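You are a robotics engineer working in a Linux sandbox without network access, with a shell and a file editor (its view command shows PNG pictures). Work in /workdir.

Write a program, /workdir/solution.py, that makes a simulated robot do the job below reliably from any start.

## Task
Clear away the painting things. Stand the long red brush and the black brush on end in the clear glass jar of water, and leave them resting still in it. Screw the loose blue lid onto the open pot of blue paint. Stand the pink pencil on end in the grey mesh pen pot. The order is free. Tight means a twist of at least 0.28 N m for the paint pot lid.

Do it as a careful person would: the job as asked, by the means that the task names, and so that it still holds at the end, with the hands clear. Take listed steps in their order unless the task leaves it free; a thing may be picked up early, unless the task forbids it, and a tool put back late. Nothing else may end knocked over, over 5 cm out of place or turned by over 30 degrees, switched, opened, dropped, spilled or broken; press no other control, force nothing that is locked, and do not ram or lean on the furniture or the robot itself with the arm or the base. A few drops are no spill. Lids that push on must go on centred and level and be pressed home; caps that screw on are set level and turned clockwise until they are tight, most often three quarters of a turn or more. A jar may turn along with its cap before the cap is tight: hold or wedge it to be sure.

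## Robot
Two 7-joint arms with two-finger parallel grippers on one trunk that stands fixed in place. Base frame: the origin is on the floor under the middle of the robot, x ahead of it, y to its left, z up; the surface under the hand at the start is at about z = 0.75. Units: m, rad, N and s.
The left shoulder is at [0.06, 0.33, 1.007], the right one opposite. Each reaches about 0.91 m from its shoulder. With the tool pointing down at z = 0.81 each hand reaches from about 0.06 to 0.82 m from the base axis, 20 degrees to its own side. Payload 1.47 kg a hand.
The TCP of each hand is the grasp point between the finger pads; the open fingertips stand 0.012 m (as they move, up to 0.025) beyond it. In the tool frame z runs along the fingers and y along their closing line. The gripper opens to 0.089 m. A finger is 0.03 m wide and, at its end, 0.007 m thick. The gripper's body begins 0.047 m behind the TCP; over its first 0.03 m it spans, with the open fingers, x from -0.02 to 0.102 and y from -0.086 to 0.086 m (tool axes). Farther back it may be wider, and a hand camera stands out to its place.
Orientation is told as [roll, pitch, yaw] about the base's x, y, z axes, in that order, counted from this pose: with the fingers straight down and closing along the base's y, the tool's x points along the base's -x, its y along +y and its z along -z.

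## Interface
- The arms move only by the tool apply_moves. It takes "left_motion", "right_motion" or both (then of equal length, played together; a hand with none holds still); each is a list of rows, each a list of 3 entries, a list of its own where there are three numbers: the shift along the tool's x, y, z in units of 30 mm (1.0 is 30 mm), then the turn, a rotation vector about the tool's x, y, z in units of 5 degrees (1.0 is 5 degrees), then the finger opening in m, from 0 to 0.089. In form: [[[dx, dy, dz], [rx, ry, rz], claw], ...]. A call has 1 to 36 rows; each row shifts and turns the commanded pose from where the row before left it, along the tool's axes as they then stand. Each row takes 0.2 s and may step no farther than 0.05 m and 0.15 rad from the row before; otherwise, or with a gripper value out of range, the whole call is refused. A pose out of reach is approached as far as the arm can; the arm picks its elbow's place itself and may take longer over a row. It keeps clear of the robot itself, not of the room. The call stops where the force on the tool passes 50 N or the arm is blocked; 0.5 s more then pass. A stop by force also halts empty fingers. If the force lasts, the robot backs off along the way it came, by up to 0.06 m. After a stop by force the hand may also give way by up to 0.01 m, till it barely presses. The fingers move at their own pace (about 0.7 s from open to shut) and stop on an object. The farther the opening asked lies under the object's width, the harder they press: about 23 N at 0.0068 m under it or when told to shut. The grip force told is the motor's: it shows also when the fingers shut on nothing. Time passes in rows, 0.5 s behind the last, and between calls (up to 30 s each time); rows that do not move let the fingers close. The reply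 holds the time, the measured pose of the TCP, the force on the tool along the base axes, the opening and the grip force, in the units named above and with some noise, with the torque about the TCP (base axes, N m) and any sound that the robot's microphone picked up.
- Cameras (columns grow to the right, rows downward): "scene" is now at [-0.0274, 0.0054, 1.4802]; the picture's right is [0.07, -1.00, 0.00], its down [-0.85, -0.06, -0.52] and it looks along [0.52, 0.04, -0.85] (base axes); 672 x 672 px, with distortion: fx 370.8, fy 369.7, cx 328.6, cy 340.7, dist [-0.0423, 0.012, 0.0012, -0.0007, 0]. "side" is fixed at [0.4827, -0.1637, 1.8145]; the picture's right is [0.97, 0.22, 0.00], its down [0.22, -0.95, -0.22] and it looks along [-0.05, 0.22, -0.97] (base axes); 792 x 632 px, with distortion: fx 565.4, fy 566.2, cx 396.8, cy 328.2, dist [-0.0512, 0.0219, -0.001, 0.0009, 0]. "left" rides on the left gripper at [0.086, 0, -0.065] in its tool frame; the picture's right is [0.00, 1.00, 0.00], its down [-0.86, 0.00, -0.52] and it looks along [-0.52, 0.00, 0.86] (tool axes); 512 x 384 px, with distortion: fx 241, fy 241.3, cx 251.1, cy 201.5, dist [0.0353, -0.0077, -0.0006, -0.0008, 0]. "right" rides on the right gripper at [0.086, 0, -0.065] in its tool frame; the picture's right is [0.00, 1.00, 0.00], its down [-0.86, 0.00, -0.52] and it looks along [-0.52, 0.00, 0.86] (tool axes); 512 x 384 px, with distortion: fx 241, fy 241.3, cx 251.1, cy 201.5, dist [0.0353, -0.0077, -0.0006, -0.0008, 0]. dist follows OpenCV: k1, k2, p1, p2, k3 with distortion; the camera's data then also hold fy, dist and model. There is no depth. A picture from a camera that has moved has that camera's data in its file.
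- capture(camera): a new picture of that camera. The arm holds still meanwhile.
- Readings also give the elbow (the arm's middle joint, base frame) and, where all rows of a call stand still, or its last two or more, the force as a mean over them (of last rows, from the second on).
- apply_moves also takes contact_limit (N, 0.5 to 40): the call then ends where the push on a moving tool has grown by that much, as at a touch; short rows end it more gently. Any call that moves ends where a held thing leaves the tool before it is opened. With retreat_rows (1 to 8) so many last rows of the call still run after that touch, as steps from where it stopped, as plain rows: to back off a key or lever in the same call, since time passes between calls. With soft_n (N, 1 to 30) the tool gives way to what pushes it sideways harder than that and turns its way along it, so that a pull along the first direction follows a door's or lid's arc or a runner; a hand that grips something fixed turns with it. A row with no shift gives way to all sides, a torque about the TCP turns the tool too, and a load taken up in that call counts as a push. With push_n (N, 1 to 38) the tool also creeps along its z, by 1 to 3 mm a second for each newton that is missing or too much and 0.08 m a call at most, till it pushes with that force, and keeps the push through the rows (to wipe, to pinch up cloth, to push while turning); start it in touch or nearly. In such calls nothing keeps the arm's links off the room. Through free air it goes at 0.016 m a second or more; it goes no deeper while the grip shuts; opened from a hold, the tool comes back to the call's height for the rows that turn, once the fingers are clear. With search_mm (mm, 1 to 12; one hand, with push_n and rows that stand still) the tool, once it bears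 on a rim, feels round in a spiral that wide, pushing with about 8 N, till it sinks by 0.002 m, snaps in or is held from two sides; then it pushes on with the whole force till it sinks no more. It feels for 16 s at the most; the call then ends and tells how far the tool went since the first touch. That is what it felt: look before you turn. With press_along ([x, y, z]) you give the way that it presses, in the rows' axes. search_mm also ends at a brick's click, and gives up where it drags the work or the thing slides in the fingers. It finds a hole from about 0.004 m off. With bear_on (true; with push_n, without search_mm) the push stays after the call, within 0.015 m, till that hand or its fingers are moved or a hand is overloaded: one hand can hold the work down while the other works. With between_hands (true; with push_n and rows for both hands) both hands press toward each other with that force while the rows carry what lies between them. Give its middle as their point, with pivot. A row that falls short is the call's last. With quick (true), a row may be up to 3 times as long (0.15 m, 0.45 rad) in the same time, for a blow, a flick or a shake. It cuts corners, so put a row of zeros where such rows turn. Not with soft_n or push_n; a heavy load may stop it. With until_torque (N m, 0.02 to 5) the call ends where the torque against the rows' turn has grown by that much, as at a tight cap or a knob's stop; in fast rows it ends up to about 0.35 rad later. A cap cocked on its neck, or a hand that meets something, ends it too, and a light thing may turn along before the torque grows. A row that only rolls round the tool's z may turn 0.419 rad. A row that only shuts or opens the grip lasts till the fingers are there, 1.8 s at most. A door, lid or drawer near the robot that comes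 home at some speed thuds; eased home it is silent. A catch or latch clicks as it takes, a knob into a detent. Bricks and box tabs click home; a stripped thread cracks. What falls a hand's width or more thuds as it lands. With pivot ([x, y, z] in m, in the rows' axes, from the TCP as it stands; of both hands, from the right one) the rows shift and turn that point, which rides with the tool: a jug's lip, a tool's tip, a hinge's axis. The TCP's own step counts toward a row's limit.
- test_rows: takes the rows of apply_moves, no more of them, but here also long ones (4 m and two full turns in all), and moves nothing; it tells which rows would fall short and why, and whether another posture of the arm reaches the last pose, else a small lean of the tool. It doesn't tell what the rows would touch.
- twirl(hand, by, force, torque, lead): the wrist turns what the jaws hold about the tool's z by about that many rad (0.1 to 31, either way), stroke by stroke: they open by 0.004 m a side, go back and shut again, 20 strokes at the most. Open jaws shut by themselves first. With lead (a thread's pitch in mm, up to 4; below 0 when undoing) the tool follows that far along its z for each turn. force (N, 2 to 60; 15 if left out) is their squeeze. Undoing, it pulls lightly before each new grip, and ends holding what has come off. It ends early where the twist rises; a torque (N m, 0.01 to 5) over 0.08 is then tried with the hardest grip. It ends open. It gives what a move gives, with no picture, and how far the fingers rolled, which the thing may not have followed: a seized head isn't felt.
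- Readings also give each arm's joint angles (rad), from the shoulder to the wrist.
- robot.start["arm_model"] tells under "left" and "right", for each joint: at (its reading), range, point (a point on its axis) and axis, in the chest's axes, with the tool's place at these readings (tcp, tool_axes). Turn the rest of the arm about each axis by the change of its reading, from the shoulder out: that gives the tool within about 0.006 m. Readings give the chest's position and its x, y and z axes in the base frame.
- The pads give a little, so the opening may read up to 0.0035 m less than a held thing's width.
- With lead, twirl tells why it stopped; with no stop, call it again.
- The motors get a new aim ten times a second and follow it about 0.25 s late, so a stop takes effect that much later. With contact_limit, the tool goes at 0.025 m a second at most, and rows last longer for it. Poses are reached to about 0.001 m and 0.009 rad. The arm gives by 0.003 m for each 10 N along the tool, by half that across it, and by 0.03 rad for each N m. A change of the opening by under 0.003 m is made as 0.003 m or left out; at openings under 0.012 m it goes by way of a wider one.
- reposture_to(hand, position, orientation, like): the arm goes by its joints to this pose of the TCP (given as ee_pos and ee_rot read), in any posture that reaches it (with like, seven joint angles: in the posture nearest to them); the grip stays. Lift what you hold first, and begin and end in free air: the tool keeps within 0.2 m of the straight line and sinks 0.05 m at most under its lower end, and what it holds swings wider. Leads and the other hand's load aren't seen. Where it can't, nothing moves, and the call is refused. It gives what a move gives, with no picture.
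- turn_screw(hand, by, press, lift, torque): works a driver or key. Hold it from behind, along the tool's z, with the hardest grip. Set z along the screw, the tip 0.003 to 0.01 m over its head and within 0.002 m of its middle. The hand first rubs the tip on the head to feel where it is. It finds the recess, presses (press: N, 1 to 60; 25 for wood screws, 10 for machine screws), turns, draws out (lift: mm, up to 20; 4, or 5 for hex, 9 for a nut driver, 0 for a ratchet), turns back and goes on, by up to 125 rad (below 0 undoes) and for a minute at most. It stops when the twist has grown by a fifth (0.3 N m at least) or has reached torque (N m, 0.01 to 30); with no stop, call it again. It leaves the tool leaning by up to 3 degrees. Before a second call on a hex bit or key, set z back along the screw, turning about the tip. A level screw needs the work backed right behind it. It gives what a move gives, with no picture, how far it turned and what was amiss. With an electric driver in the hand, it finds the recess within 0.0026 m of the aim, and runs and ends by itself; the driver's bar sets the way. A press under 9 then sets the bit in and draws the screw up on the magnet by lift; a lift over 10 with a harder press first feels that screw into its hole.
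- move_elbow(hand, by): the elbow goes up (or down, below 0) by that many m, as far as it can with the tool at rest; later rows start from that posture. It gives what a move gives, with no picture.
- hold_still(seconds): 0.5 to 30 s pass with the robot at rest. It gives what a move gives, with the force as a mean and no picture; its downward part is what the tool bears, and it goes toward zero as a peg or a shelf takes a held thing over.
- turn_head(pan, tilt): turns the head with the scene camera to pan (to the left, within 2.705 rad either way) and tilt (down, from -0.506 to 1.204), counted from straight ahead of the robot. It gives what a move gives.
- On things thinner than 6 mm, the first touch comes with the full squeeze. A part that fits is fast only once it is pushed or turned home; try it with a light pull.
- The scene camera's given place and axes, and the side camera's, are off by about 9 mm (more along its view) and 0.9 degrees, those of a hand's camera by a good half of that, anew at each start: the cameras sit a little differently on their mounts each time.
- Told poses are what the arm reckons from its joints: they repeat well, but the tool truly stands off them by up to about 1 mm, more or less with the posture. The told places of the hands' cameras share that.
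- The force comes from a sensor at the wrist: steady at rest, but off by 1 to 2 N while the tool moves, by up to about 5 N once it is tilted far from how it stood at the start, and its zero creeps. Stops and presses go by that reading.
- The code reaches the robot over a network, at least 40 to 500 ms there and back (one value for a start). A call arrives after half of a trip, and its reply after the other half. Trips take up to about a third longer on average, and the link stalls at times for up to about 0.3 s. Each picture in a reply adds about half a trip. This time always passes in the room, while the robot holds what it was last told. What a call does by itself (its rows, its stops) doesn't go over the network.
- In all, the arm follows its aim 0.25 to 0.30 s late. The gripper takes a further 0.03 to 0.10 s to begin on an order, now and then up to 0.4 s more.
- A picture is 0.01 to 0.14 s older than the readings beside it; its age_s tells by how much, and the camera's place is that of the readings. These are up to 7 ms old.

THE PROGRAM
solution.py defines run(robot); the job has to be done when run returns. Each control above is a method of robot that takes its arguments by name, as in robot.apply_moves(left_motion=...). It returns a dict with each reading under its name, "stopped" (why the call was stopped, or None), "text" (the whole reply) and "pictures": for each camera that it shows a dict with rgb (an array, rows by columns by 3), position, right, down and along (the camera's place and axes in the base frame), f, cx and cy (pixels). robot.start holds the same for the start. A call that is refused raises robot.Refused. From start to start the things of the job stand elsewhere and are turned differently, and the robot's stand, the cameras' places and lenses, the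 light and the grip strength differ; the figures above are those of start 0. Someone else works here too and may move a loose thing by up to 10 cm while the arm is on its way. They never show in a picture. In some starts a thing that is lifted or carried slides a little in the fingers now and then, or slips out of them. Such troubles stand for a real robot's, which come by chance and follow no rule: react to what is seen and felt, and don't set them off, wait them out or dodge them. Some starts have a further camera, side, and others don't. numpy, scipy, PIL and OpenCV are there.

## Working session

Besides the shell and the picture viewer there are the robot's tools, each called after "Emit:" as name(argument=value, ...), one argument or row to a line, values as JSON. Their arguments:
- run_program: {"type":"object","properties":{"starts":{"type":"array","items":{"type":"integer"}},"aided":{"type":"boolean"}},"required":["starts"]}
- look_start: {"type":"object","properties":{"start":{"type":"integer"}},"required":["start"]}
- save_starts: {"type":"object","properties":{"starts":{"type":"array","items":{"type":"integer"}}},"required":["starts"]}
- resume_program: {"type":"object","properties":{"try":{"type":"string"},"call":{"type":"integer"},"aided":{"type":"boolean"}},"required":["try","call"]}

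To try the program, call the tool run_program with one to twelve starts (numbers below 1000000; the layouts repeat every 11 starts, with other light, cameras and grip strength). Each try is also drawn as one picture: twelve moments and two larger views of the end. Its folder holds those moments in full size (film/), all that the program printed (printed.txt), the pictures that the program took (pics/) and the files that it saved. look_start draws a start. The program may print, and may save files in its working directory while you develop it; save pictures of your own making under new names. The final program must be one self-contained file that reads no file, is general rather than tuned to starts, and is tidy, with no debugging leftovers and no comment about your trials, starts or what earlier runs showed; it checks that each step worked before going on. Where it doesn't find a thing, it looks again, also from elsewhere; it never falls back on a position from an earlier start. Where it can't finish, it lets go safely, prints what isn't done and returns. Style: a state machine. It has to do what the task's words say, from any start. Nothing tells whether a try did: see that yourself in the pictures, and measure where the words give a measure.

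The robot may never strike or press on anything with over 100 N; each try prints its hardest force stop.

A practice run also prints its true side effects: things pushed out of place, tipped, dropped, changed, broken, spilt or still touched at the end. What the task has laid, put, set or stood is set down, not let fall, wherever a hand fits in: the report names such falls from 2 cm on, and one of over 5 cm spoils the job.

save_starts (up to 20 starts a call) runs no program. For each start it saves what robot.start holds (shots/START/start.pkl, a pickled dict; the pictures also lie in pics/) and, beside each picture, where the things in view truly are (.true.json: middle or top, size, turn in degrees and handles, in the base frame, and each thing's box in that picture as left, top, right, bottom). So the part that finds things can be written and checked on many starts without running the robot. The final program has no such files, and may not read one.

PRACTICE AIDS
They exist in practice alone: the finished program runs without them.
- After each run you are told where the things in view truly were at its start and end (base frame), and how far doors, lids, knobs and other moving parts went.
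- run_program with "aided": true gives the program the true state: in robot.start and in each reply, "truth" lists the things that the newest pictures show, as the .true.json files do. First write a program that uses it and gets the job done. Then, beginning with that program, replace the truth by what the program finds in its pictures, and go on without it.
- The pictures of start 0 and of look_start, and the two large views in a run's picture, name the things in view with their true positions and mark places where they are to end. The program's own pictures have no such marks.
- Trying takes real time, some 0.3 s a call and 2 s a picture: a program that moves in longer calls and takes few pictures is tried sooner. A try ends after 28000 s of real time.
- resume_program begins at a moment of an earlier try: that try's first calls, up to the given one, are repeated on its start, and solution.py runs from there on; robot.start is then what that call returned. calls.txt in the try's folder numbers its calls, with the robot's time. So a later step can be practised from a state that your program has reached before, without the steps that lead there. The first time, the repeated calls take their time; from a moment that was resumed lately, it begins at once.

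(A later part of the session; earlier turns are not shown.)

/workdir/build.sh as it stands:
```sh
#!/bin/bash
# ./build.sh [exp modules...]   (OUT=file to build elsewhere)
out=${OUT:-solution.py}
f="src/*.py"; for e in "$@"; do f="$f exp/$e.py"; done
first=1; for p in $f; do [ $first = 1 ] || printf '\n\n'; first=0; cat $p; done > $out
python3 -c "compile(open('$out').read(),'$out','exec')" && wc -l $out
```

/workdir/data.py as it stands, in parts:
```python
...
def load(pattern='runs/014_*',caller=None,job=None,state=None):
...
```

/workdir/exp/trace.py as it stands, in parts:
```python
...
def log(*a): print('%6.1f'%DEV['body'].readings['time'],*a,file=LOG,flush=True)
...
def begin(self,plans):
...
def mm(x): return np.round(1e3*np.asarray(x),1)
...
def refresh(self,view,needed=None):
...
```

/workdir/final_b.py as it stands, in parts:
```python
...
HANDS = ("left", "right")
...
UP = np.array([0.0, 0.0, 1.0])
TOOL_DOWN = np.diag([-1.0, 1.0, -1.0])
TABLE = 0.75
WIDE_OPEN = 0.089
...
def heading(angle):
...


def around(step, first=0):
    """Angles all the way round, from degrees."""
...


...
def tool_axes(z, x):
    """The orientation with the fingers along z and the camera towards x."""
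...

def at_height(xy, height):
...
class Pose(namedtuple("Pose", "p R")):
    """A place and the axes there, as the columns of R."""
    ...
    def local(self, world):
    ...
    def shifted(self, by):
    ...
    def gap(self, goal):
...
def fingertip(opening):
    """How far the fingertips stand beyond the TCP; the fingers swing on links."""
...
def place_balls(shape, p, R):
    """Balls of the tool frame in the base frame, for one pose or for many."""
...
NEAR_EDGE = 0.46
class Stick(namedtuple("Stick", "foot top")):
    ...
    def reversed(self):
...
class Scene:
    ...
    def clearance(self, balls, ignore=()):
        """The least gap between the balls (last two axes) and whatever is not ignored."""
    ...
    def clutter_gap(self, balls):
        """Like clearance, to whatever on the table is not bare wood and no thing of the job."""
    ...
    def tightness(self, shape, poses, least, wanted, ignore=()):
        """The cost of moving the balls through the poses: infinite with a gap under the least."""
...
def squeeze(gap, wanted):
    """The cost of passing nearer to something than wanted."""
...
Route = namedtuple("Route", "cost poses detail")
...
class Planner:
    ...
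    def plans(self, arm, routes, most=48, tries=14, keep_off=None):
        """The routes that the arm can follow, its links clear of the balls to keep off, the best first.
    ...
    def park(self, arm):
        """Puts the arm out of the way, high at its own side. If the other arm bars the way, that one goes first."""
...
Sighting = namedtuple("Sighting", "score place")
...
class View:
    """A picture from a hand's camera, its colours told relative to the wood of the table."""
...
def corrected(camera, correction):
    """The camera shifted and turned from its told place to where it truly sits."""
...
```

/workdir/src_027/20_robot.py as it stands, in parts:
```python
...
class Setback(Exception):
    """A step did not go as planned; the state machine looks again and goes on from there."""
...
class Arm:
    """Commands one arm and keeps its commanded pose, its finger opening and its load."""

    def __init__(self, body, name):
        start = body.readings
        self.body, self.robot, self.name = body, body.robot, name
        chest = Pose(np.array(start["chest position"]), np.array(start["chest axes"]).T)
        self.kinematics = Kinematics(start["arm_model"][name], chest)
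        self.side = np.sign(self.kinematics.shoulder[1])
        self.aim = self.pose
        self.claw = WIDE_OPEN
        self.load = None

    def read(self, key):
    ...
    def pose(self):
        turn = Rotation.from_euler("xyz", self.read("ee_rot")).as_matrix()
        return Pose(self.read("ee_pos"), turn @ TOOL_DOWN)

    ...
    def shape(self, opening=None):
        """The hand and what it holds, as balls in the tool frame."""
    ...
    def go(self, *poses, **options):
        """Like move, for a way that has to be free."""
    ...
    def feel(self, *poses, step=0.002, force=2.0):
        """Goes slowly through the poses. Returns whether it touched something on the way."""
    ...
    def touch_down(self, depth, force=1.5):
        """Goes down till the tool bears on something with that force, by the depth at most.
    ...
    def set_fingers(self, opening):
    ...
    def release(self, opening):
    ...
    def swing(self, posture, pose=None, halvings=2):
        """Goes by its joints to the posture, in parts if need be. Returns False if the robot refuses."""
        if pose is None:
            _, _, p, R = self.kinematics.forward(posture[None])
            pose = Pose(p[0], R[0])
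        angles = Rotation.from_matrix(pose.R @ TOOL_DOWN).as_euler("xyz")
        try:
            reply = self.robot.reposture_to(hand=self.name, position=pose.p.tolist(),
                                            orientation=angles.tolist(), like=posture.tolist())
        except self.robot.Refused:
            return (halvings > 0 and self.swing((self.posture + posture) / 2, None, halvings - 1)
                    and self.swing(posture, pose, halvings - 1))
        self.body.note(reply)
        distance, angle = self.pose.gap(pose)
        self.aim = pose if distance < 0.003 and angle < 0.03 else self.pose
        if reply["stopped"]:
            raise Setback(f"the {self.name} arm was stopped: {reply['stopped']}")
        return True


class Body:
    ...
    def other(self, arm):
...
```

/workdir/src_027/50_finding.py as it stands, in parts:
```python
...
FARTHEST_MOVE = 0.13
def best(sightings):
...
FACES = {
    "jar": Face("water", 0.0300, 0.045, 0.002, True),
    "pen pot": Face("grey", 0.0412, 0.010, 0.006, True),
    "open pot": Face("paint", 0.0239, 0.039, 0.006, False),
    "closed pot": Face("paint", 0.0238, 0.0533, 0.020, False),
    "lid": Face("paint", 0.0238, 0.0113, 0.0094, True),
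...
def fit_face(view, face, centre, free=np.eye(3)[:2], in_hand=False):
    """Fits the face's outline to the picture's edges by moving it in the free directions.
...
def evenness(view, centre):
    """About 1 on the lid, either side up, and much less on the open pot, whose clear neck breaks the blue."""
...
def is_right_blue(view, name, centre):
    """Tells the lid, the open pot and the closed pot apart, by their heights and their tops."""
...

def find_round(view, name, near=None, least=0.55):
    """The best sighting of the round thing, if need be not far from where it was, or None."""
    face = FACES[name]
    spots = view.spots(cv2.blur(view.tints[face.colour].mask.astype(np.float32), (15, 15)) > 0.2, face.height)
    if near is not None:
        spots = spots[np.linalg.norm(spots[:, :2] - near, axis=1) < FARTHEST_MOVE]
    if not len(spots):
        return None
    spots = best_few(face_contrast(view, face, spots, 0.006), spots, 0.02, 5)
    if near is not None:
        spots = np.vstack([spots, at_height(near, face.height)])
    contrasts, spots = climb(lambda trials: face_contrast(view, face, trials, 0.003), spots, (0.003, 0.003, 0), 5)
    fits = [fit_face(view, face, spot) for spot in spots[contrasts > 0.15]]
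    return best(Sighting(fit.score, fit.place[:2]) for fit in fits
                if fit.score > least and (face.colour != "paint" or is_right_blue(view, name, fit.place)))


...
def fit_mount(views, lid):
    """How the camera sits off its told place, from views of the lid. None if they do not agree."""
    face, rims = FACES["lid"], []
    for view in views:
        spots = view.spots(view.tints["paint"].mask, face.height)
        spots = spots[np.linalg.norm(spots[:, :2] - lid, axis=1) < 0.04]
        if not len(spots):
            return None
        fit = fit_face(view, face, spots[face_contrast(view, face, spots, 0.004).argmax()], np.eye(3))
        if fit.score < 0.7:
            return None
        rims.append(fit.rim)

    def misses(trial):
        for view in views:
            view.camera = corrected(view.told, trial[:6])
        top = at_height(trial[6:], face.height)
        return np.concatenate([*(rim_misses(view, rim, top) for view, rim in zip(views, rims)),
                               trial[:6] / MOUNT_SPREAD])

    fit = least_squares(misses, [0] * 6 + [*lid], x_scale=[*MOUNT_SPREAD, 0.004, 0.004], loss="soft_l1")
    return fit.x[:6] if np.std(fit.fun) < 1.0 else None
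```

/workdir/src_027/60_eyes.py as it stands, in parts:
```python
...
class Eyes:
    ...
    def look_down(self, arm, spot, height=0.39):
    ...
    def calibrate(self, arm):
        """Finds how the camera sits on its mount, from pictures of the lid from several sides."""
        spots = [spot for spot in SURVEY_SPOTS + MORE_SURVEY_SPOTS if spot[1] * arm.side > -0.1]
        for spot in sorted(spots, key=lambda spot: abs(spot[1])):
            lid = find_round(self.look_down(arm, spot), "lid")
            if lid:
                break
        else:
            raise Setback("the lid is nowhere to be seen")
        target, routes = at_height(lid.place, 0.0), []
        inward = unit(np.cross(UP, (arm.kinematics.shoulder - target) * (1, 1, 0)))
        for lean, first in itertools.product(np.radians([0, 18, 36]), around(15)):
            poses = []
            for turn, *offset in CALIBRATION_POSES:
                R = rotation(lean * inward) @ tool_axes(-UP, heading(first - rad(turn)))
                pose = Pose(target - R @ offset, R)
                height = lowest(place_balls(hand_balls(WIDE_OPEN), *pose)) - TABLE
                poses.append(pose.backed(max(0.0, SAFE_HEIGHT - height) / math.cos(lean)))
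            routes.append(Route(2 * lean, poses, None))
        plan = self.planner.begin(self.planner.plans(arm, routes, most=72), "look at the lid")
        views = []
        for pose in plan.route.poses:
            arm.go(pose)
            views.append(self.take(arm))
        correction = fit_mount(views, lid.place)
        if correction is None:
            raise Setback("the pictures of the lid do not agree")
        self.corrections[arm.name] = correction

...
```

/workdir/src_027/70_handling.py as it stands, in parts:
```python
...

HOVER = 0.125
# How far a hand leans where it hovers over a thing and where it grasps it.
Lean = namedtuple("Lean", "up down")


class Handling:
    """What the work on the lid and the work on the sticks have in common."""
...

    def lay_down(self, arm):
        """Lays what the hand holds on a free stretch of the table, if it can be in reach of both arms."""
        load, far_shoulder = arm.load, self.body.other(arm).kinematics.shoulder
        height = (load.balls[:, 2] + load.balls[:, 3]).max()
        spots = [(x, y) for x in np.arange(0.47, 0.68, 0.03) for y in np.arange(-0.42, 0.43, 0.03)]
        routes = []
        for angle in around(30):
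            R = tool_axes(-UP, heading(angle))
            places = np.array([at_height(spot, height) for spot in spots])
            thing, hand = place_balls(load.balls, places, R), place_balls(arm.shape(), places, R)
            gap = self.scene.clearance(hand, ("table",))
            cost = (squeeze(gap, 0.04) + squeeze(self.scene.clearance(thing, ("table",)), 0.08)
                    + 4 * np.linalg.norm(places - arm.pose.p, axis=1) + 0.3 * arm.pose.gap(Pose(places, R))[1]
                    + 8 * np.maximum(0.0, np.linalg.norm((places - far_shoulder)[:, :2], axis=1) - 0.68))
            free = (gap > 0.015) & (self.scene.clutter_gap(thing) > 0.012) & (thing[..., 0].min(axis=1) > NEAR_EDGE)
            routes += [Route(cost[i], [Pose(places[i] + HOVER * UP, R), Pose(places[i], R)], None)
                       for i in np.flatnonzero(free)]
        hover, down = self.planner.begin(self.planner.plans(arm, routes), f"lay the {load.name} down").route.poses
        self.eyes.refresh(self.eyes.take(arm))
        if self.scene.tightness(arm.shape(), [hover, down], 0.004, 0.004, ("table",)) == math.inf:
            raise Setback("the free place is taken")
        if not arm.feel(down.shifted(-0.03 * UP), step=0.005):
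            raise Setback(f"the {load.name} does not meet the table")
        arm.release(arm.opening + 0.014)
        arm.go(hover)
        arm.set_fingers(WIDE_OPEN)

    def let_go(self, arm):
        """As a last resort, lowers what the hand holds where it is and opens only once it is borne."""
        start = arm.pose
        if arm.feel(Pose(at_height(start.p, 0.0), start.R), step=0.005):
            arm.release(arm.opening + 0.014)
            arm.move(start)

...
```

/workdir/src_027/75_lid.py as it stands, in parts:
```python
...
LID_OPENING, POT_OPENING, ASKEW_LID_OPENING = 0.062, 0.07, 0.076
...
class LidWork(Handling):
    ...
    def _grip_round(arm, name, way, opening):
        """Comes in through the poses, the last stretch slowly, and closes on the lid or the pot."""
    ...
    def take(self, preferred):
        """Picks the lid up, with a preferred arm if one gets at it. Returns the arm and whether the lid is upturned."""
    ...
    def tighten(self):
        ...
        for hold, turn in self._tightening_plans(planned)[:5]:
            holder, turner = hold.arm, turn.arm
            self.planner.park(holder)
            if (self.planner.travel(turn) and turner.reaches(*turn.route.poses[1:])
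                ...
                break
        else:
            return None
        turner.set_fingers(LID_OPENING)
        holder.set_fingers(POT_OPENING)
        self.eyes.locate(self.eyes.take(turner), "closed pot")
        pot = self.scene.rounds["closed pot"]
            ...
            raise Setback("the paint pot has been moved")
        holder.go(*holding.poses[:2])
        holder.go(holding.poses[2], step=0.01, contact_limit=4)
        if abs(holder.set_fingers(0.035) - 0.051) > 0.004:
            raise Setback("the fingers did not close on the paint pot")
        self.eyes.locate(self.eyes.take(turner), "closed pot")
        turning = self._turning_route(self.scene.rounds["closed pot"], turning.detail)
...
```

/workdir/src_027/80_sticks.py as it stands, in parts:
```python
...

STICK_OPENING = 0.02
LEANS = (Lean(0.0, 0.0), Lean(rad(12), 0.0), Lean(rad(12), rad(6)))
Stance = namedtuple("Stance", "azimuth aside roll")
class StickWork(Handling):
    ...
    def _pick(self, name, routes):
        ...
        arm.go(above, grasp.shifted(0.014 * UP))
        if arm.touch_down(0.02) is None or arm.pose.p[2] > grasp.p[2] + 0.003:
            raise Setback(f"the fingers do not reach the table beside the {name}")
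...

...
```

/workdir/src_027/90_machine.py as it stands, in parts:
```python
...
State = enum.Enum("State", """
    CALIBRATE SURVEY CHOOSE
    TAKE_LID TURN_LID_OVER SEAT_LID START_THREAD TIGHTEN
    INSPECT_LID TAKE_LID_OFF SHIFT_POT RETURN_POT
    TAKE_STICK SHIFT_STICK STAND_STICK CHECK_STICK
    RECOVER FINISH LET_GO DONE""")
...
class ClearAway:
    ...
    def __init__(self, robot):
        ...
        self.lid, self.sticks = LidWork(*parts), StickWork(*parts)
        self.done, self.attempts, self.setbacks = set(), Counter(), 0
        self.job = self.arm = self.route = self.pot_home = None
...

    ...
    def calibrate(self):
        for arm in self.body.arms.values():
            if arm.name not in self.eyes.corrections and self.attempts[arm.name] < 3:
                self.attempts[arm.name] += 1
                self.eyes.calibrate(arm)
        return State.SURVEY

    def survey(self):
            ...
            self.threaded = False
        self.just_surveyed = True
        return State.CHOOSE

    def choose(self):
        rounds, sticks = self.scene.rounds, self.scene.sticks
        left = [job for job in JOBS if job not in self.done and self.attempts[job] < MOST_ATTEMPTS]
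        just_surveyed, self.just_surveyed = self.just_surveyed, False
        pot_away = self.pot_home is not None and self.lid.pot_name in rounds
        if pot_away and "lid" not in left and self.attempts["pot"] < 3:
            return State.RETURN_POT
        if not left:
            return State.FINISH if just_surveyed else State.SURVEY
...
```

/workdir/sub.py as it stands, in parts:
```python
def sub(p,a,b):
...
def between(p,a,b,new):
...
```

```bash
cd /workdir && cat src/30_scene.py; sed -n 1,200p src/10_geometry.py; cat src/57_reading.py
```

```text
# ------------------------------------------------------------------------ what is where

Round = namedtuple("Round", "radius height bore floor")
ROUNDS = {
    "jar": Round(0.033, 0.088, 0.029, 0.004),
    "pen pot": Round(0.040, 0.098, 0.037, 0.004),
    "open pot": Round(0.026, 0.050, 0.0, 0.0),
    "closed pot": Round(0.026, 0.056, 0.0, 0.0),
    "lid": Round(0.024, 0.012, 0.0, 0.0),
}
Slender = namedtuple("Slender", "length radius grips vessel either_end")
STICKS = {
    "pencil": Slender(0.150, 0.0035, (0.132, 0.126), "pen pot", True),
    "black brush": Slender(0.180, 0.0036, (0.116, 0.124, 0.110), "jar", False),
    "red brush": Slender(0.225, 0.0046, (0.126, 0.138, 0.116), "jar", False),
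}
CLUTTER_HEIGHT = 0.035
NEAR_EDGE = 0.46


class Stick(namedtuple("Stick", "foot top")):
    """A brush or pencil by its two ends. The foot of a brush is the tip of its bristles."""

    @property
    def direction(self):
        return unit(self.top - self.foot)

    @property
    def middle(self):
        return (self.foot + self.top) / 2

    def point(self, from_foot):
        return self.foot + np.multiply.outer(from_foot, self.direction)

    @property
    def stands(self):
        return self.direction[2] > 0.6

    def reversed(self):
        return Stick(self.top, self.foot)

    def balls(self, radius):
        return np.array(ball_chain(self.foot, self.top, radius, 30))


def cylinder_distance(points, xy, radius, top):
    outward = np.hypot(points[..., 0] - xy[0], points[..., 1] - xy[1]) - radius
    upward = points[..., 2] - top
    return np.hypot(np.maximum(outward, 0), np.maximum(upward, 0)) + np.minimum(np.maximum(outward, upward), 0)


class Scene:
    """The things of the job as last seen, and everything else that the arms must keep off."""

    def __init__(self):
        self.rounds = {}
        self.sticks = {}
        self.clutter = None

    def move_round(self, name, xy):
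        """Notes a round thing's new place. What stands in it has gone along."""
        shift = np.append(xy - self.rounds[name], 0.0)
        self.rounds[name] = xy
        for inside, stick in self.sticks.items():
            if stick.stands and STICKS[inside].vessel == name:
                self.sticks[inside] = Stick(stick.foot + shift, stick.top + shift)

    def balls(self, ignore=()):
        """The round things, roughly, as balls."""
        chains = [ball_chain(at_height(xy, 0.01), at_height(xy, ROUNDS[name].height - 0.01), ROUNDS[name].radius, 4)
                  for name, xy in self.rounds.items() if name not in ignore]
        return np.reshape(chains, (-1, 4)) + (0, 0, 0, 0.004)

    def clearance(self, balls, ignore=()):
        """The least gap between the balls (last two axes) and whatever is not ignored."""
        points = balls[..., :3]
        gaps = [cylinder_distance(points, (-0.03, 0.0), 0.08, 1.6)]
        if "table" not in ignore:
            gaps.append(points[..., 2] - TABLE)
        gaps += [cylinder_distance(points, xy, ROUNDS[name].radius, TABLE + ROUNDS[name].height)
                 for name, xy in self.rounds.items() if name not in ignore]
        gaps += [segment_distance(points, *stick) - STICKS[name].radius
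                 for name, stick in self.sticks.items() if name not in ignore]
        return (np.min(gaps, axis=0) - balls[..., 3]).min(axis=-1)

    def clutter_gap(self, balls):
        """Like clearance, to whatever on the table is not bare wood and no thing of the job."""
        above = np.maximum(balls[..., 2] - TABLE - CLUTTER_HEIGHT, 0)
        return (np.hypot(self.clutter.distance(balls), above) - balls[..., 3]).min(axis=-1)

    def tightness(self, shape, poses, least, wanted, ignore=()):
        """The cost of moving the balls through the poses: infinite with a gap under the least."""
        path = subdivide(poses, 0.015, 0.12)
        balls = place_balls(shape, np.array([a.p for a in path]), np.array([a.R for a in path]))
        gap = self.clearance(balls, ignore).min()
        if gap < least:
            return math.inf
        return squeeze(gap, wanted) + 0.5 * squeeze(max(self.clutter_gap(balls).min(), 0.0), 0.012)


def squeeze(gap, wanted):
    """The cost of passing nearer to something than wanted."""
    return 3.0 * np.maximum(0.0, 1.0 - gap / wanted) ** 2


def gap_between(balls, others):
    """The least gap between the balls (last two axes) and one set of others."""
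    gaps = np.full(balls.shape[:-1], np.inf)
    for radius in np.unique(others[:, 3]):
        near, _ = cKDTree(others[others[:, 3] == radius, :3]).query(balls[..., :3], distance_upper_bound=0.3)
        gaps = np.minimum(gaps, near - radius)
    return (gaps - balls[..., 3]).min(axis=-1)


# ----------------------------------------------------------------------------- planning

Route = namedtuple("Route", "cost poses detail")
Plan = namedtuple("Plan", "cost arm route postures")
USUAL_POSTURE = np.array([0.4, 0.2, -0.2, 1.9, 0.0, 1.0, 0.0])
POSTURE_SPREAD = np.array([0.7, 0.5, 0.7, 0.4, 1.1, 0.6, 1.8])
ENOUGH_PLANS = 4


class Planner:
    """Chooses among routes (tool poses joined by straight lines) and travels to their start."""

    def __init__(self, body, scene):
        self.body, self.scene = body, scene
        self.random = np.random.default_rng(0)
        self.variety = 0.0

    def plans(self, arm, routes, most=48, tries=14, keep_off=None):
        """The routes that the arm can follow, its links clear of the balls to keep off, the best first.

        With some variety, a step that has failed is not done in just the same way again."""
        routes = sorted((route._replace(cost=route.cost + self.variety * self.random.random())
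                         for route in routes if route.cost < math.inf), key=lambda route: route.cost)
        found = []
        for first in range(0, len(routes), most):
            found += self._follow(arm, routes[first:first + most], tries, keep_off)
            if len(found) >= ENOUGH_PLANS:
                break
        return sorted(found, key=lambda plan: plan.cost)

    def _follow(self, arm, routes, tries, keep_off):
        kinematics = arm.kinematics
        count = len(routes) * tries
        postures = USUAL_POSTURE + self.random.normal(size=(count, 7)) * POSTURE_SPREAD
        postures[::tries] = arm.posture
        postures = np.clip(postures, kinematics.low + 0.1, kinematics.high - 0.1)
        alive, strain, passed = np.ones(count, bool), np.zeros(count), []
        for k in range(len(routes[0].poses)):
            p = np.repeat([route.poses[k].p for route in routes], tries, axis=0)
            R = np.repeat([route.poses[k].R for route in routes], tries, axis=0)
            before = postures
            postures, reached = kinematics.solve(p, R, postures, 8 if k else 25)
            points, axes, _, _ = kinematics.forward(postures)
            links = kinematics.link_balls(points, axes)
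            room = self.scene.clearance(links)
            if keep_off is not None:
                room = np.minimum(room, gap_between(links, keep_off) - 0.03)
            margin = kinematics.limit_margin(postures)
            alive &= reached & (margin > 0.12) & (room > 0.012) & (postures[:, 3] > 0.52)
            alive &= (postures[:, 3] < 2.85) & (points[:, 3, 2] > TABLE + 0.25)
            if k:
                alive &= np.abs(postures - before).max(axis=1) < 1.2
            strain = np.maximum(strain, 2.0 * np.maximum(0, 0.5 - margin) + 15 * np.maximum(0, 0.06 - room)
                                + 3.0 * (1.32 - points[:, 3, 2]) + 0.12 * np.abs(postures[:, 2])
                                + 1.5 * np.maximum(0, 0.12 - arm.side * points[:, 3, 1])
                                + 0.8 * np.maximum(0, np.abs(postures[:, 3] - 1.8) - 0.6)
                                + 0.6 * np.maximum(0, np.abs(postures[:, 4]) - 1.5))
            passed.append(postures)
        passed = np.stack(passed, axis=1)
        cost = strain + 0.03 * np.abs(passed[:, 0] - arm.posture).sum(axis=1)
        cost = np.where(alive, cost, np.inf).reshape(len(routes), tries)
        return [Plan(route.cost + cost[i].min(), arm, route, passed[i * tries + cost[i].argmin()])
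                for i, route in enumerate(routes) if np.isfinite(cost[i].min())]

    def arm_balls(self, arm, postures, opening=None):
        points, axes, p, R = arm.kinematics.forward(postures)
        return np.concatenate([Kinematics.link_balls(points, axes), place_balls(arm.shape(opening), p, R)], axis=1)

    def room(self, arm, postures, bounds=0.8):
        """How far the whole arm keeps from the scene, the other arm, its own base and the bounds of the workplace."""
        balls = self.arm_balls(arm, postures)
        room = np.minimum(self.scene.clearance(balls), gap_between(balls, self.body.other(arm).balls()))
        far_end = balls[:, 7:]
        for each in self.body.arms.values():
            base = cylinder_distance(far_end, each.kinematics.shoulder, 0.075, each.kinematics.shoulder[2] + 0.07)
            room = np.minimum(room, (base - far_end[..., 3]).min(axis=1))
        reach = (np.hypot(balls[..., 0] - 0.2, 0.8 * balls[..., 1]) + balls[..., 3]).max(axis=1)
        return np.minimum(room, bounds - reach)

    def _leg_is_free(self, arm, a, b):
        postures = np.linspace(a, b, 3 + int(np.abs(b - a).max() / 0.05))
        room = self.room(arm, postures)
        steps = np.arange(len(room))
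        wanted = np.minimum(0.04, np.minimum(room[0] + 0.004 * steps, room[-1] + 0.004 * steps[::-1]) - 0.006)
        return bool(np.all(room >= wanted))

    def _raised(self, arm, posture, by):
        _, _, p, R = arm.kinematics.forward(posture[None])
        raised, reached = arm.kinematics.solve(p + by * UP, R, posture[None], 12)
        return [raised[0]] if reached[0] else []

    def _ways(self, arm, goal):
        start = arm.posture
        yield [goal]
        for by in (0.05, 0.1, 0.15):
            out, into = self._raised(arm, start, by), self._raised(arm, goal, by)
            yield from (out + [goal], into + [goal], out + into + [goal])
        kinematics = arm.kinematics
        for spread in np.linspace(0.15, 0.7, 40):
            via = (start + goal) / 2 + self.random.normal(size=7) * spread
            via[1] -= 0.3
            via = np.clip(via, kinematics.low + 0.15, kinematics.high - 0.15)
            if self.room(arm, via[None])[0] > 0.05:
                yield from ([via, goal], out + [via] + into + [goal])

    @staticmethod
    def _strays(arm, postures):
        """Whether the hand swings high, or out past the table's edge, on its way through the postures."""
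        path = np.vstack([np.linspace(a, b, 15) for a, b in zip(postures, postures[1:])])
        x, y, z = arm.kinematics.forward(path)[2].T
        return (x.min() < min(x[0], x[-1], NEAR_EDGE) - 0.02 or z.max() > max(z[0], z[-1]) + 0.16
                or np.abs(y).max() > max(abs(y[0]), abs(y[-1]), 0.5) + 0.03)

    def travel(self, plan, over_table=False):
        """Takes the arm to the start of the plan's route. Returns False if no way is free."""
        arm, goal = plan.arm, plan.postures[0]
        if self.room(arm, goal[None], bounds=0.88)[0] < 0.008:
            return False
        for way in self._ways(arm, goal):
            if over_table and self._strays(arm, [arm.posture] + way):
                continue
            if all(self._leg_is_free(arm, a, b) for a, b in zip([arm.posture] + way, way)):
                return all(arm.swing(via) for via in way[:-1]) and arm.swing(goal, plan.route.poses[0])
        return False

    def try_to_begin(self, plans):
        """Travels to the start of the best plan that the robot agrees to. Returns that plan, or None.

        What the hand holds is carried over the table and no higher than need be, if there is such a way."""
        for choosy, plan in itertools.product((True, False), plans[:8]):
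            arm, poses = plan.arm, plan.route.poses
            if self.travel(plan, choosy and arm.load is not None) and (len(poses) < 2 or arm.reaches(*poses[1:])):
                return plan
        return None

    def begin(self, plans, what):
        plan = self.try_to_begin(plans)
        if plan is None:
            raise Setback(f"found no way to {what}")
        return plan

    def _try_to_park(self, arm):
        place = np.array([0.34, 0.50 * arm.side, TABLE + 0.33])
        routes = [Route(0.0, [Pose(place, tool_axes(-UP, heading(angle)))], None) for angle in around(45)]
        return np.linalg.norm(arm.pose.p - place) < 0.01 or self.try_to_begin(self.plans(arm, routes))

    def park(self, arm):
        """Puts the arm out of the way, high at its own side. If the other arm bars the way, that one goes first."""
        if not (self._try_to_park(arm) or self._try_to_park(self.body.other(arm)) and self._try_to_park(arm)):
            raise Setback(f"found no way to park the {arm.name} arm")
"""Clears away the painting things.

The lid is screwed onto the paint pot, the pencil is stood in the pen pot and both brushes are stood, bristles down,
in the jar. Everything is found with the hands' cameras. ClearAway, at the end of the file, is the state machine:
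each step is checked by sight or by touch, and after a setback it looks the table over afresh and goes on from there.
"""
import enum
import functools
import itertools
import math
from collections import Counter, namedtuple

import cv2
import numpy as np
from scipy.optimize import least_squares
from scipy.spatial import cKDTree
from scipy.spatial.transform import Rotation
from scipy.special import erf

# ---------------------------------------------------------------------------- geometry

HANDS = ("left", "right")
OTHER = {"left": "right", "right": "left"}
UP = np.array([0.0, 0.0, 1.0])
TOOL_DOWN = np.diag([-1.0, 1.0, -1.0])
TABLE = 0.75
WIDE_OPEN = 0.089
rad = math.radians


def unit(v):
    v = np.asarray(v, float)
    return v / np.maximum(np.linalg.norm(v, axis=-1, keepdims=True), 1e-12)


def heading(angle):
    return np.array([math.cos(angle), math.sin(angle), 0.0])


def around(step, first=0):
    """Angles all the way round, from degrees."""
    return np.radians(np.arange(first, first + 360, step))


def ring(centre, radius, count):
    angles = around(360 / count)
    return centre + radius * np.column_stack([np.cos(angles), np.sin(angles), np.zeros(count)])


def rotation(vector):
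    return Rotation.from_rotvec(vector).as_matrix()


def rotation_vector(matrix):
    return Rotation.from_matrix(matrix).as_rotvec()


def tool_axes(z, x):
    """The orientation with the fingers along z and the camera towards x."""
    z = unit(z)
    x = unit(x - np.dot(x, z) * z)
    return np.column_stack([x, np.cross(z, x), z])


def at_height(xy, height):
    return np.array([xy[0], xy[1], TABLE + height])


def segment_distance(points, a, b):
    along = np.clip(np.sum((points - a) * (b - a), axis=-1) / (np.sum((b - a) ** 2, axis=-1) + 1e-12), 0.0, 1.0)
    return np.linalg.norm(points - a - along[..., None] * (b - a), axis=-1)


class Pose(namedtuple("Pose", "p R")):
    """A place and the axes there, as the columns of R."""

    def world(self, local):
        return self.p + np.asarray(local) @ self.R.T

    def local(self, world):
        return (np.asarray(world) - self.p) @ self.R

    def shifted(self, by):
        return Pose(self.p + by, self.R)

    def turned(self, vector, about):
        turn = rotation(vector)
        return Pose(about + turn @ (self.p - about), turn @ self.R)

    def backed(self, by):
        return self.shifted(-by * self.R[:, 2])

    def leaned(self, angle):
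        """With the wrist leaned towards the robot, for a longer reach."""
        return self.turned((0.0, -angle, 0.0), self.p)

    def gap(self, goal):
        return np.linalg.norm(goal.p - self.p), np.linalg.norm(rotation_vector(self.R.T @ goal.R))


def subdivide(poses, step, turn):
    """The poses with others put in between, no farther apart than step and turn."""
    path = [poses[0]]
    for a, b in zip(poses, poses[1:]):
        shift, turning = b.p - a.p, rotation_vector(a.R.T @ b.R)
        count = max(1, math.ceil(np.linalg.norm(shift) / step), math.ceil(np.linalg.norm(turning) / turn))
        shares = np.arange(1, count + 1)[:, None] / count
        path += map(Pose, a.p + shares * shift, a.R @ rotation(shares * turning))
    return path


# --------------------------------------------------------------------- the robot's shape

FINGER_HALF_WIDTH = 0.016
LINK_BALLS, CAMERA_BALLS = 10, 6
CAMERA_PLACE = np.array([0.086, 0.0, -0.065])
CAMERA_AXES = np.column_stack([[0, 1, 0], unit([-0.857, 0, -0.515]), unit([-0.515, 0, 0.857])])


def fingertip(opening):
    """How far the fingertips stand beyond the TCP; the fingers swing on links."""
    return math.sqrt(0.055 ** 2 - (opening / 2 - 0.009) ** 2) - 0.0304


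def balls(xs, ys, zs, radius):
    return [(x, y, z, radius) for x in xs for y in ys for z in zs]


def ball_chain(a, b, radius, count):
    return [(*point, radius) for point in np.linspace(a, b, count)]


@functools.lru_cache(maxsize=None)
def hand_balls(opening):
    """The hand as balls (x, y, z, radius) in the tool frame."""
    tip, half = fingertip(opening), opening / 2
    across = np.linspace(-0.0125, 0.0125, 4)
    shape = []
    for side in (-1, 1):
        knuckle = (0.0, side * (0.047 + 0.35 * opening), -0.038 - 0.34 * opening)
        shape += balls(across, [side * (half + 0.0035)], [tip - 0.0035, tip - 0.009], 0.0035)
        shape += balls([-0.0095, 0, 0.0095], [side * (half + 0.0065)],
                       tip - np.array([0.017, 0.026, 0.035]), 0.0065)
        shape += balls([-0.006, 0.006], [side * (half + 0.008)], [tip - 0.047, tip - 0.06], 0.009)
        shape += ball_chain((0, side * (half + 0.012), tip - 0.046), knuckle, 0.008, 5)
        shape += ball_chain(knuckle, (0, side * 0.04, -0.085), 0.009, 4)
        shape += balls([-0.011, 0.011], side * np.array([0.009, 0.026, 0.043]), [-0.056], 0.01)
    for z, radius, reach in ((-0.07, 0.023, 0.029), (-0.09, 0.028, 0.023), (-0.115, 0.033, 0.016)):
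        shape += balls([0], [-reach, 0, reach], [z], radius)
    shape += balls([0], [0], np.linspace(-0.145, -0.27, 6), 0.042)
    shape += [(0, 0.045, -0.165, 0.014)]
    shape += balls([-0.05], [-0.01, 0.01], [-0.087, -0.1, -0.113], 0.009)
    shape += ball_chain((0.035, 0, -0.12), (0.08, 0, -0.088), 0.008, 5)
    shape += [(0.093, 0, -0.077, 0.021)]
    return np.array(shape)


def place_balls(shape, p, R):
    """Balls of the tool frame in the base frame, for one pose or for many."""
    centres = np.asarray(p)[..., None, :] + shape[:, :3] @ np.swapaxes(R, -1, -2)
    radii = np.broadcast_to(shape[:, 3:], centres.shape[:-1] + (1,))
    return np.concatenate([centres, radii], axis=-1)


def lowest(balls):
    return (balls[..., 2] - balls[..., 3]).min()


class Kinematics:
    """One arm's joints. All methods work on many postures (rows of seven angles) at once."""

    def __init__(self, model, chest):
        self.zero = np.array(model["at"])
        self.low, self.high = np.array(model["range"]).T
        self.points = chest.world(model["point"])
        self.axes = unit(np.array(model["axis"]) @ chest.R.T)
        self.tool = Pose(chest.world(model["tcp"]), chest.R @ np.array(model["tool_axes"]).T)
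        self.shoulder = self.points[0]

    def forward(self, postures):
        """Each joint's point and axis, and the tool's place and axes."""
        count = len(postures)
        turn, shift = np.tile(np.eye(3), (count, 1, 1)), np.zeros((count, 3))
        points, axes = np.empty((count, 7, 3)), np.empty((count, 7, 3))
        for j, (point, axis) in enumerate(zip(self.points, self.axes)):
            points[:, j], axes[:, j] = turn @ point + shift, turn @ axis
            angle = (postures[:, j] - self.zero[j])[:, None, None]
            cross = np.cross(np.eye(3), axis)
            turn = turn @ (np.eye(3) + np.sin(angle) * cross + (1 - np.cos(angle)) * (cross @ cross))
            shift = points[:, j] - turn @ point
        return points, axes, turn @ self.tool.p + shift, turn @ self.tool.R

    def solve(self, p, R, postures, rounds):
        """Postures near the given ones that reach the poses, and which of them do."""
        for _ in range(rounds + 1):
            solved = postures
            points, axes, tcp, tool = self.forward(postures)
            error = np.hstack([p - tcp, 0.3 * rotation_vector(R @ np.swapaxes(tool, 1, 2))])
            slopes = np.concatenate([np.cross(axes, tcp[:, None] - points), 0.3 * axes], axis=2)
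            normal = np.swapaxes(slopes, 1, 2) @ slopes + 2e-4 * np.eye(6)
# --------------------------------------------------------------------- reading the table


def agreed(sightings):
    """The best of the sightings of a round thing that most views agree with."""
    sightings = list(filter(None, sightings))
    return best(Sighting(seen.score + sum(other.score for other in sightings
                                          if np.linalg.norm(other.place - seen.place) < 0.02), seen.place)
                for seen in sightings)


def still_there(view, name, xy):
    """A sighting, however faint, of the round thing at the very place where it was, or None."""
    seen = None if xy is None else find_round(view, name, xy, 0.35)
    return seen if seen and np.linalg.norm(seen.place - xy) < 0.008 else None


def read_rounds(views, known):
    """The places of the round things. The paint pot is either closed or open with its lid apart."""
    found = {name: seen for name in ROUNDS
             if (seen := agreed(find_round(view, name) or still_there(view, name, known.get(name)) for view in views))}
    scores = Counter({name: seen.score for name, seen in found.items()})
    ruled_out = ("lid", "open pot") if scores["closed pot"] > scores["lid"] + scores["open pot"] else ("closed pot",)
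    return {name: seen.place for name, seen in found.items() if name not in ruled_out}


def lies_free(stick, rounds):
    """What seems to lie through a vessel is a standing stick, seen from above."""
    return all(segment_distance(at_height(xy, 0.0), *stick) > ROUNDS[name].radius - 0.004
               for name, xy in rounds.items())


def read_stick(views, name, rounds):
    """The stick, lying or standing in its vessel, whichever fits all the views better. None if neither fits."""
    sightings = filter(None, (find_lying(view, name) for view in views))
    seen = best(seen for seen in sightings if lies_free(seen.place, rounds))
    if seen:
        total = sum(stick_match(view, name, seen.place.foot[None], seen.place.direction[None])[0] for view in views)
        seen = Sighting(max(seen.score, total), seen.place)
    if STICKS[name].vessel in rounds:
        seen = best([seen, find_standing(views, name, rounds[STICKS[name].vessel])])
    return seen


class Clutter:
    """A map of whatever is on the table and is neither wood nor a thing of the job."""
    CELL = 0.005
    CORNER = np.array([NEAR_EDGE, -0.7])

    def __init__(self, views, scene):
        cells = np.moveaxis(np.mgrid[:280, :100][::-1], 0, -1) * self.CELL + self.CORNER
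        points = np.dstack([cells, np.full(cells.shape[:2], TABLE)])
        seen = np.zeros(cells.shape[:2], bool)
        bare = scene.clearance(np.pad(points, ((0, 0), (0, 0), (0, 1)))[..., None, :], ("table",)) < 0.008
        for view in views:
            pixels = view.project(points)
            shades = sample(cv2.GaussianBlur(view.shades, (0, 0), 1.0), pixels)
            behind = np.isfinite(ball_depth(view.camera.p, unit(points - view.camera.p), scene.balls()))
            shown = view.shows(points, pixels) & ~behind
            seen |= shown
            for light in (SHADOW, 0.5 * GLARE):
                bare |= shown & (segment_distance(shades, 0.0, light) < 0.9)
        odd = cv2.morphologyEx((seen & ~bare).astype(np.uint8), cv2.MORPH_OPEN, np.ones((2, 2)))
        self.distances = self.CELL * np.minimum(cv2.distanceTransform(1 - odd, cv2.DIST_L2, 3), 100)

    def distance(self, points):
        outside = np.maximum(NEAR_EDGE - points[..., 0], 0.0)
        return sample(self.distances, (points[..., :2] - self.CORNER) / self.CELL) + outside
```

```bash
cd /workdir && cat sub.py && python3 - <<'EOF'
from sub import *
sub('50_finding.py','''def find_round(view, name, near=None, least=0.55):
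    """The best sighting of the round thing, if need be not far from where it was, or None."""
    face = FACES[name]
    spots = view.spots(cv2.blur(view.tints[face.colour].mask.astype(np.float32), (15, 15)) > 0.2, face.height)
    if near is not None:
        spots = spots[np.linalg.norm(spots[:, :2] - near, axis=1) < FARTHEST_MOVE]
    if not len(spots):
        return None
''','''def likely_spots(view, face, near=None):
    """The few places where the face stands out most, if need be not far from where it was."""
    spots = view.spots(cv2.blur(view.tints[face.colour].mask.astype(np.float32), (15, 15)) > 0.2, face.height)
    if near is not None:
        spots = spots[np.linalg.norm(spots[:, :2] - near, axis=1) < FARTHEST_MOVE]
    if not len(spots):
        return spots
''')
sub('50_finding.py','''    fits = [fit_face(view, face, spot) for spot in spots[contrasts > 0.15]]
    return best(Sighting(fit.score, fit.place[:2]) for fit in fits
                if fit.score > least and (face.colour != "paint" or is_right_blue(view, name, fit.place)))
''','''    return spots[contrasts > 0.15]


def find_round(view, name, near=None, least=0.55):
    """The best sighting of the round thing, if need be not far from where it was, or None."""
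    face = FACES[name]
    fits = [fit_face(view, face, spot) for spot in likely_spots(view, face, near)]
    return best(Sighting(fit.score, fit.place[:2]) for fit in fits
                if fit.score > least and (face.colour != "paint" or is_right_blue(view, name, fit.place)))


def spot_lid(view):
    """The lid, told by its even blue rather than its size, for a camera that may sit well off its told place."""
    fits = [fit_face(view, FACES["lid"], spot, np.eye(3)) for spot in likely_spots(view, FACES["lid"])]
    return best(Sighting(fit.score, fit.place[:2]) for fit in fits if fit.score > 0.7
                and abs(fit.place[2] - TABLE - FACES["lid"].height) < 0.05 and evenness(view, fit.place) > 0.76)
''')
sub('50_finding.py','''    return fit.x[:6] if np.std(fit.fun) < 1.0 else None''','''    return fit.x[:6] if np.std(fit.fun[:-6]) < 1.0 else None''')
sub('60_eyes.py','lid = find_round(self.look_down(arm, spot), "lid")','lid = spot_lid(self.look_down(arm, spot))')
EOF
cat > v/t_mount.py <<'EOF'
import sys; sys.path.insert(0,'/workdir')
from dev import *
import pickle,glob
rng=np.random.default_rng(int(sys.argv[1])); size=float(sys.argv[2])
n=bad=0; E=[]
for run in sorted(glob.glob('runs/02[2-59]_start*')):
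    ds=[pickle.load(open(f,'rb')) for f in sorted(glob.glob(run+'/v0[01]*.pkl'))]
    for hand in HANDS:
        idx=[i for i,d in enumerate(ds) if d['caller']=='calibrate' and d['hand']==hand][:5]
        if len(idx)<5: continue
        first=ds[idx[0]-1]
        def views(pert):
            out=[]
            for d in [first]+[ds[i] for i in idx]:
                p=dict(d['picture']); cam=Pose(np.array(p['position']),np.column_stack([p['right'],p['down'],p['along']]))
                cam=corrected(cam,pert); p['position']=cam.p; p['right'],p['down'],p['along']=cam.R.T
                out.append(View(p,np.zeros(6),d['balls']))
            return out
        vs=views(np.zeros(6)); lid=spot_lid(vs[0]); c0=lid and fit_mount(vs[1:],lid.place)
        if c0 is None: print(run,hand,'plain fails',lid); continue
        ref=vs[1].camera
        off=np.r_[rng.normal(0,.005,2),rng.choice([-1,1])*size,rng.normal(0,.008,3)]
        vs=views(c0+off); lid=spot_lid(vs[0]); c=lid and fit_mount(vs[1:],lid.place); n+=1
        if c is None: print(run,hand,'fails',1e3*off,lid); bad+=1; continue
        E.append(np.r_[1e3*ref.local(vs[1].camera.p),np.degrees(ref.gap(vs[1].camera)[1]),np.sign(off[2])])
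E=np.array(E); print(n,bad,E.mean(0),E.std(0),np.abs(E).max(0))
EOF
(python3 v/t_mount.py 0 0.02 > v/o1.txt & python3 v/t_mount.py 1 0.028 > v/o2.txt; wait); cat v/o1.txt v/o2.txt | cut -c1-200
```

```text
def sub(p,a,b):
    p='/workdir/src/'+p; s=open(p).read(); assert s.count(a)==1,(p,s.count(a),a); open(p,'w').write(s.replace(a,b))
def between(p,a,b,new):
    p='/workdir/src/'+p; s=open(p).read(); i=s.index(a); j=s.index(b,i) if b else len(s); open(p,'w').write(s[:i]+new+s[j:])
91 0 [ 0.0109 -0.0783 -0.0181  0.1991 -0.0769] [0.601  0.5468 0.1744 0.0788 0.997 ] [1.5872 1.6234 0.6498 0.4326 1.    ]
91 0 [-0.118  -0.0874 -0.0078  0.1799  0.2308] [0.5814 0.4967 0.1639 0.0914 0.973 ] [1.9407 1.7475 0.7358 0.4553 1.    ]
```

```bash
cd /workdir && python3 - <<'EOF'
from sub import *
sub('20_robot.py','''    """Commands one arm and keeps its commanded pose, its finger opening and its load."""
''','''    """Commands one arm and keeps its commanded pose, its finger opening and its load.

    Its sag is how much lower the tool truly stands than the robot tells."""
''')
sub('20_robot.py','''        self.aim = self.pose
        self.claw = WIDE_OPEN
''','''        self.sag = 0.0
        self.aim = self.pose
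        self.claw = WIDE_OPEN
''')
sub('20_robot.py','return Pose(self.read("ee_pos"), turn @ TOOL_DOWN)','return Pose(self.read("ee_pos") - self.sag * UP, turn @ TOOL_DOWN)')
sub('20_robot.py','position=pose.p.tolist(),','position=(pose.p + self.sag * UP).tolist(),')
sub('70_handling.py','HOVER = 0.125\n','HOVER = 0.125\nNARROW_OPENING = 0.02\nTOUCH_HEIGHT = fingertip(NARROW_OPENING) + 0.0007\n')
between('70_handling.py','    def lay_down(self, arm):','    def let_go(self, arm):','''    def _hover_over_free_place(self, arm, below, what, avoid=()):
        """Takes the balls below the hand over a free stretch of the table, if it can be in reach of both arms.

        Returns the pose there and the one at which the balls meet the table."""
        far_shoulder, height = self.body.other(arm).kinematics.shoulder, (below[:, 2] + below[:, 3]).max()
        spots = [(x, y) for x in np.arange(0.47, 0.68, 0.03) for y in np.arange(-0.42, 0.43, 0.03)
                 if all(math.dist((x, y), place[:2]) > 0.08 for place in avoid)]
        routes = []
        for angle in around(30):
            R = tool_axes(-UP, heading(angle))
            places = np.array([at_height(spot, height) for spot in spots])
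            thing, hand = place_balls(below, places, R), place_balls(arm.shape(), places, R)
            gap = self.scene.clearance(hand, ("table",))
            cost = (squeeze(gap, 0.04) + squeeze(self.scene.clearance(thing, ("table",)), 0.08)
                    + 4 * np.linalg.norm(places - arm.pose.p, axis=1) + 0.3 * arm.pose.gap(Pose(places, R))[1]
                    + 8 * np.maximum(0.0, np.linalg.norm((places - far_shoulder)[:, :2], axis=1) - 0.68))
            free = (gap > 0.015) & (self.scene.clutter_gap(thing) > 0.012) & (thing[..., 0].min(axis=1) > NEAR_EDGE)
            routes += [Route(cost[i], [Pose(places[i] + HOVER * UP, R), Pose(places[i], R)], None)
                       for i in np.flatnonzero(free)]
        hover, down = self.planner.begin(self.planner.plans(arm, routes), what).route.poses
        self.eyes.refresh(self.eyes.take(arm))
        if self.scene.tightness(arm.shape(), [hover, down], 0.004, 0.004, ("table",)) == math.inf:
            raise Setback("the free place is taken")
        return hover, down

    def feel_table(self, arm):
        """Touches the bare table to learn the arm's sag. A touch that comes early is repeated at another place."""
        self.planner.park(self.body.other(arm))
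        arm.set_fingers(NARROW_OPENING)
        room, touches = np.array([[0.0, 0.0, TOUCH_HEIGHT - 0.03, 0.03]]), []
        for _ in range(2):
            hover, down = self._hover_over_free_place(arm, room, "touch the table", touches)
            if arm.feel(down.shifted(0.014 * UP), step=0.005) or arm.touch_down(0.024) is None:
                raise Setback(f"the {arm.name} hand does not meet the table where it should")
            touches.append(arm.pose.p)
            arm.go(hover)
            if touches[-1][2] < down.p[2] + 0.002:
                break
        arm.sag += min(touch[2] for touch in touches) - down.p[2]
        arm.aim = arm.pose
        arm.set_fingers(WIDE_OPEN)

    def lay_down(self, arm):
        """Lays what the hand holds on a free stretch of the table."""
        name = arm.load.name
        hover, down = self._hover_over_free_place(arm, arm.load.balls, f"lay the {name} down")
        if not arm.feel(down.shifted(-0.03 * UP), step=0.005):
            raise Setback(f"the {name} does not meet the table")
        arm.release(arm.opening + 0.014)
        arm.go(hover)
        arm.set_fingers(WIDE_OPEN)

''')
s=open('src/80_sticks.py').read().replace('STICK_OPENING = 0.02\n','').replace('STICK_OPENING','NARROW_OPENING').replace('grasp.p[2] + 0.003:','grasp.p[2] + 0.004:'); open('src/80_sticks.py','w').write(s)
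sub('75_lid.py','''        holder.go(*holding.poses[:2])
        holder.go(holding.poses[2], step=0.01, contact_limit=4)
        if abs(holder.set_fingers(0.035) - 0.051) > 0.004:
            raise Setback("the fingers did not close on the paint pot")
''','''        self._grip_round(holder, "closed pot", holding.poses, POT_OPENING)
''')
sub('75_lid.py','''        turner.set_fingers(LID_OPENING)
        holder.set_fingers(POT_OPENING)
        self.eyes.locate''','''        turner.set_fingers(LID_OPENING)
        holder.set_fingers(POT_OPENING)
        self.eyes.locate''')
sub('90_machine.py','CALIBRATE SURVEY CHOOSE','CALIBRATE SURVEY FEEL_TABLE CHOOSE')
sub('90_machine.py','''        self.just_surveyed = True
        return State.CHOOSE
''','''        self.just_surveyed = True
        return State.FEEL_TABLE

    def feel_table(self):
        for arm in reversed(self.body.arms.values()):
            if arm.name not in self.felt and self.attempts[arm.name, "touch"] < 2:
                self.attempts[arm.name, "touch"] += 1
                self.lid.feel_table(arm)
                self.felt.add(arm.name)
        return State.CHOOSE
''')
sub('90_machine.py','self.done, self.attempts, self.setbacks = set(), Counter(), 0','self.done, self.felt, self.attempts, self.setbacks = set(), set(), Counter(), 0')
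sub('90_machine.py','''            if arm.name not in self.eyes.corrections and self.attempts[arm.name] < 3:
                self.attempts[arm.name] += 1
''','''            if arm.name not in self.eyes.corrections and self.attempts[arm.name, "camera"] < 3:
                self.attempts[arm.name, "camera"] += 1
''')
EOF
grep -n "STICK_OPENING" -r src exp | head; python3 --version; cat exp/inject.py | head -60; cat >> exp/trace.py <<'EOF'
_ft=Handling.feel_table
def ft(self,arm):
    _ft(self,arm); log('       sag',arm.name,mm(arm.sag),'at',arm.pose.p)
Handling.feel_table=ft
EOF
```

```text
exp/along.py:18:                    if m.scene.tightness(hand_balls(STICK_OPENING),[a,g],0.003,0.015,('table',name))<math.inf and arm.reaches(a,g): break
exp/along.py:20:                arm.set_fingers(STICK_OPENING); arm.go(a,g.shifted(0.014*UP)); arm.touch_down(0.02); o=arm.set_fingers(0.0)
exp/along.py:24:                arm.set_fingers(STICK_OPENING); arm.go(a); arm.set_fingers(WIDE_OPEN)
exp/inject_glare.py:17:        if self.scene.tightness(hand_balls(STICK_OPENING),poses,0.003,0.015,('table',name))<math.inf and arm.reaches(*poses[1:]):
Python 3.13.15
# ---- dev: own fault injection for the sticks; the fault is chosen by the layout
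FAULTS=['swing30','swing60','swing85','over0','over25','over40','mouth','lean','shift','swing95','over30']
JOBS.pop('lid')
MOST_ATTEMPTS=4
ONCE=set()
def once(x):
    if x in ONCE: return False
    ONCE.add(x); return True
def fault(name): return FAULTS[(DEV['pick']+4*list(STICKS).index(name))%len(FAULTS)]
def drop(arm,f): print('inject',arm.load.name,f); arm.release(0.02); raise Setback('injected '+f)
_travel=Planner.travel
def travel(self,plan,*a):
    arm=plan.arm
    if arm.load and DEV['state']=='stand_stick' and fault(arm.load.name).startswith('swing') and ('s',arm.load.name) not in ONCE:
        sw=arm.swing; goal=plan.postures[0]
        def swing(posture,pose=None,halvings=2):
            if posture is goal or np.allclose(posture,goal):
                if once(('s',arm.load.name)):
                    f=fault(arm.load.name); sw(arm.posture+(goal-arm.posture)*int(f[5:])/100); drop(arm,f)
            return sw(posture,pose,halvings)
        arm.swing=swing
        try: return _travel(self,plan,*a)
        finally: del arm.swing
    return _travel(self,plan,*a)
Planner.travel=travel
_ins=StickWork._insert
def ins(self,arm,route):
    f=fault(arm.load.name)
    if f[:4] in('over','mout') and once(('i',arm.load.name)):
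        if f=='mouth': arm.go(route.poses[1])
        else: arm.go(arm.aim.shifted(int(f[4:])*1e-3*arm.aim.R[:,1]))
        drop(arm,f)
    return _ins(self,arm,route)
StickWork._insert=ins
_st=StickWork.take
def st(self,name):
    global LEANS
    f=fault(name)
    if f in('lean','shift') and once(('t',name)):
        print('inject',name,f)
        if f=='lean': LEANS=KEEP[2:]
        return None
    LEANS=KEEP
    return _st(self,name)
KEEP=LEANS
StickWork.take=st
_sv=ClearAway.survey
def sv(self):
    r=_sv(self)
    if 'pick' not in DEV:
        pots=[(.642,.085),(.555,-.061),(.435,-.009),(.68,.031),(.462,.041),(.529,-.029),(.375,.041),(.392,.093),(.483,.069),(.639,.13),(.689,.089)]
        DEV['pick']=int(np.linalg.norm(np.array(pots)-self.scene.rounds['open pot'],axis=1).argmin())
    return r
ClearAway.survey=sv
```

```bash
cd /workdir && sed -i 's/STICK_OPENING/NARROW_OPENING/g' exp/*.py && cat > exp/inject_off.py <<'EOF'
# ---- dev: the told poses of each arm and camera are put off by made-up amounts
class Off:
    def __init__(s,r):
        s.r=r; s.Refused=r.Refused
        rng=np.random.default_rng(int(abs(r.start['pictures']['left']['f'])*1e4)%100000)
        s.d={h:np.r_[rng.uniform(-.003,.003,2),rng.choice([-1,1])*rng.uniform(.003,.005)] for h in HANDS}
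        s.c={h:rng.choice([-1,1])*rng.uniform(.01,.016) for h in HANDS}
        print('offsets',{h:(mm(s.d[h]).tolist(),float(mm(s.c[h]))) for h in HANDS})
        s.start=s.fix(dict(r.start))
    def fix(s,rep):
        for h in HANDS:
            if f'{h}_ee_pos' in rep: rep[f'{h}_ee_pos']=(np.array(rep[f'{h}_ee_pos'])+s.d[h]).tolist()
            p=rep.get('pictures',{}).get(h)
            if p: p['position']=(np.array(p['position'])+s.d[h]+s.c[h]*np.array(p['along'])).tolist()
        return rep
    def __getattr__(s,k):
        v=getattr(s.r,k)
        def f(**kw):
            if k=='reposture_to': kw['position']=(np.array(kw['position'])-s.d[kw['hand']]).tolist()
            return s.fix(v(**kw))
        return f
_run=run
def run(robot): _run(Off(robot))
EOF
./build.sh trace
```

```text
2300 solution.py
```

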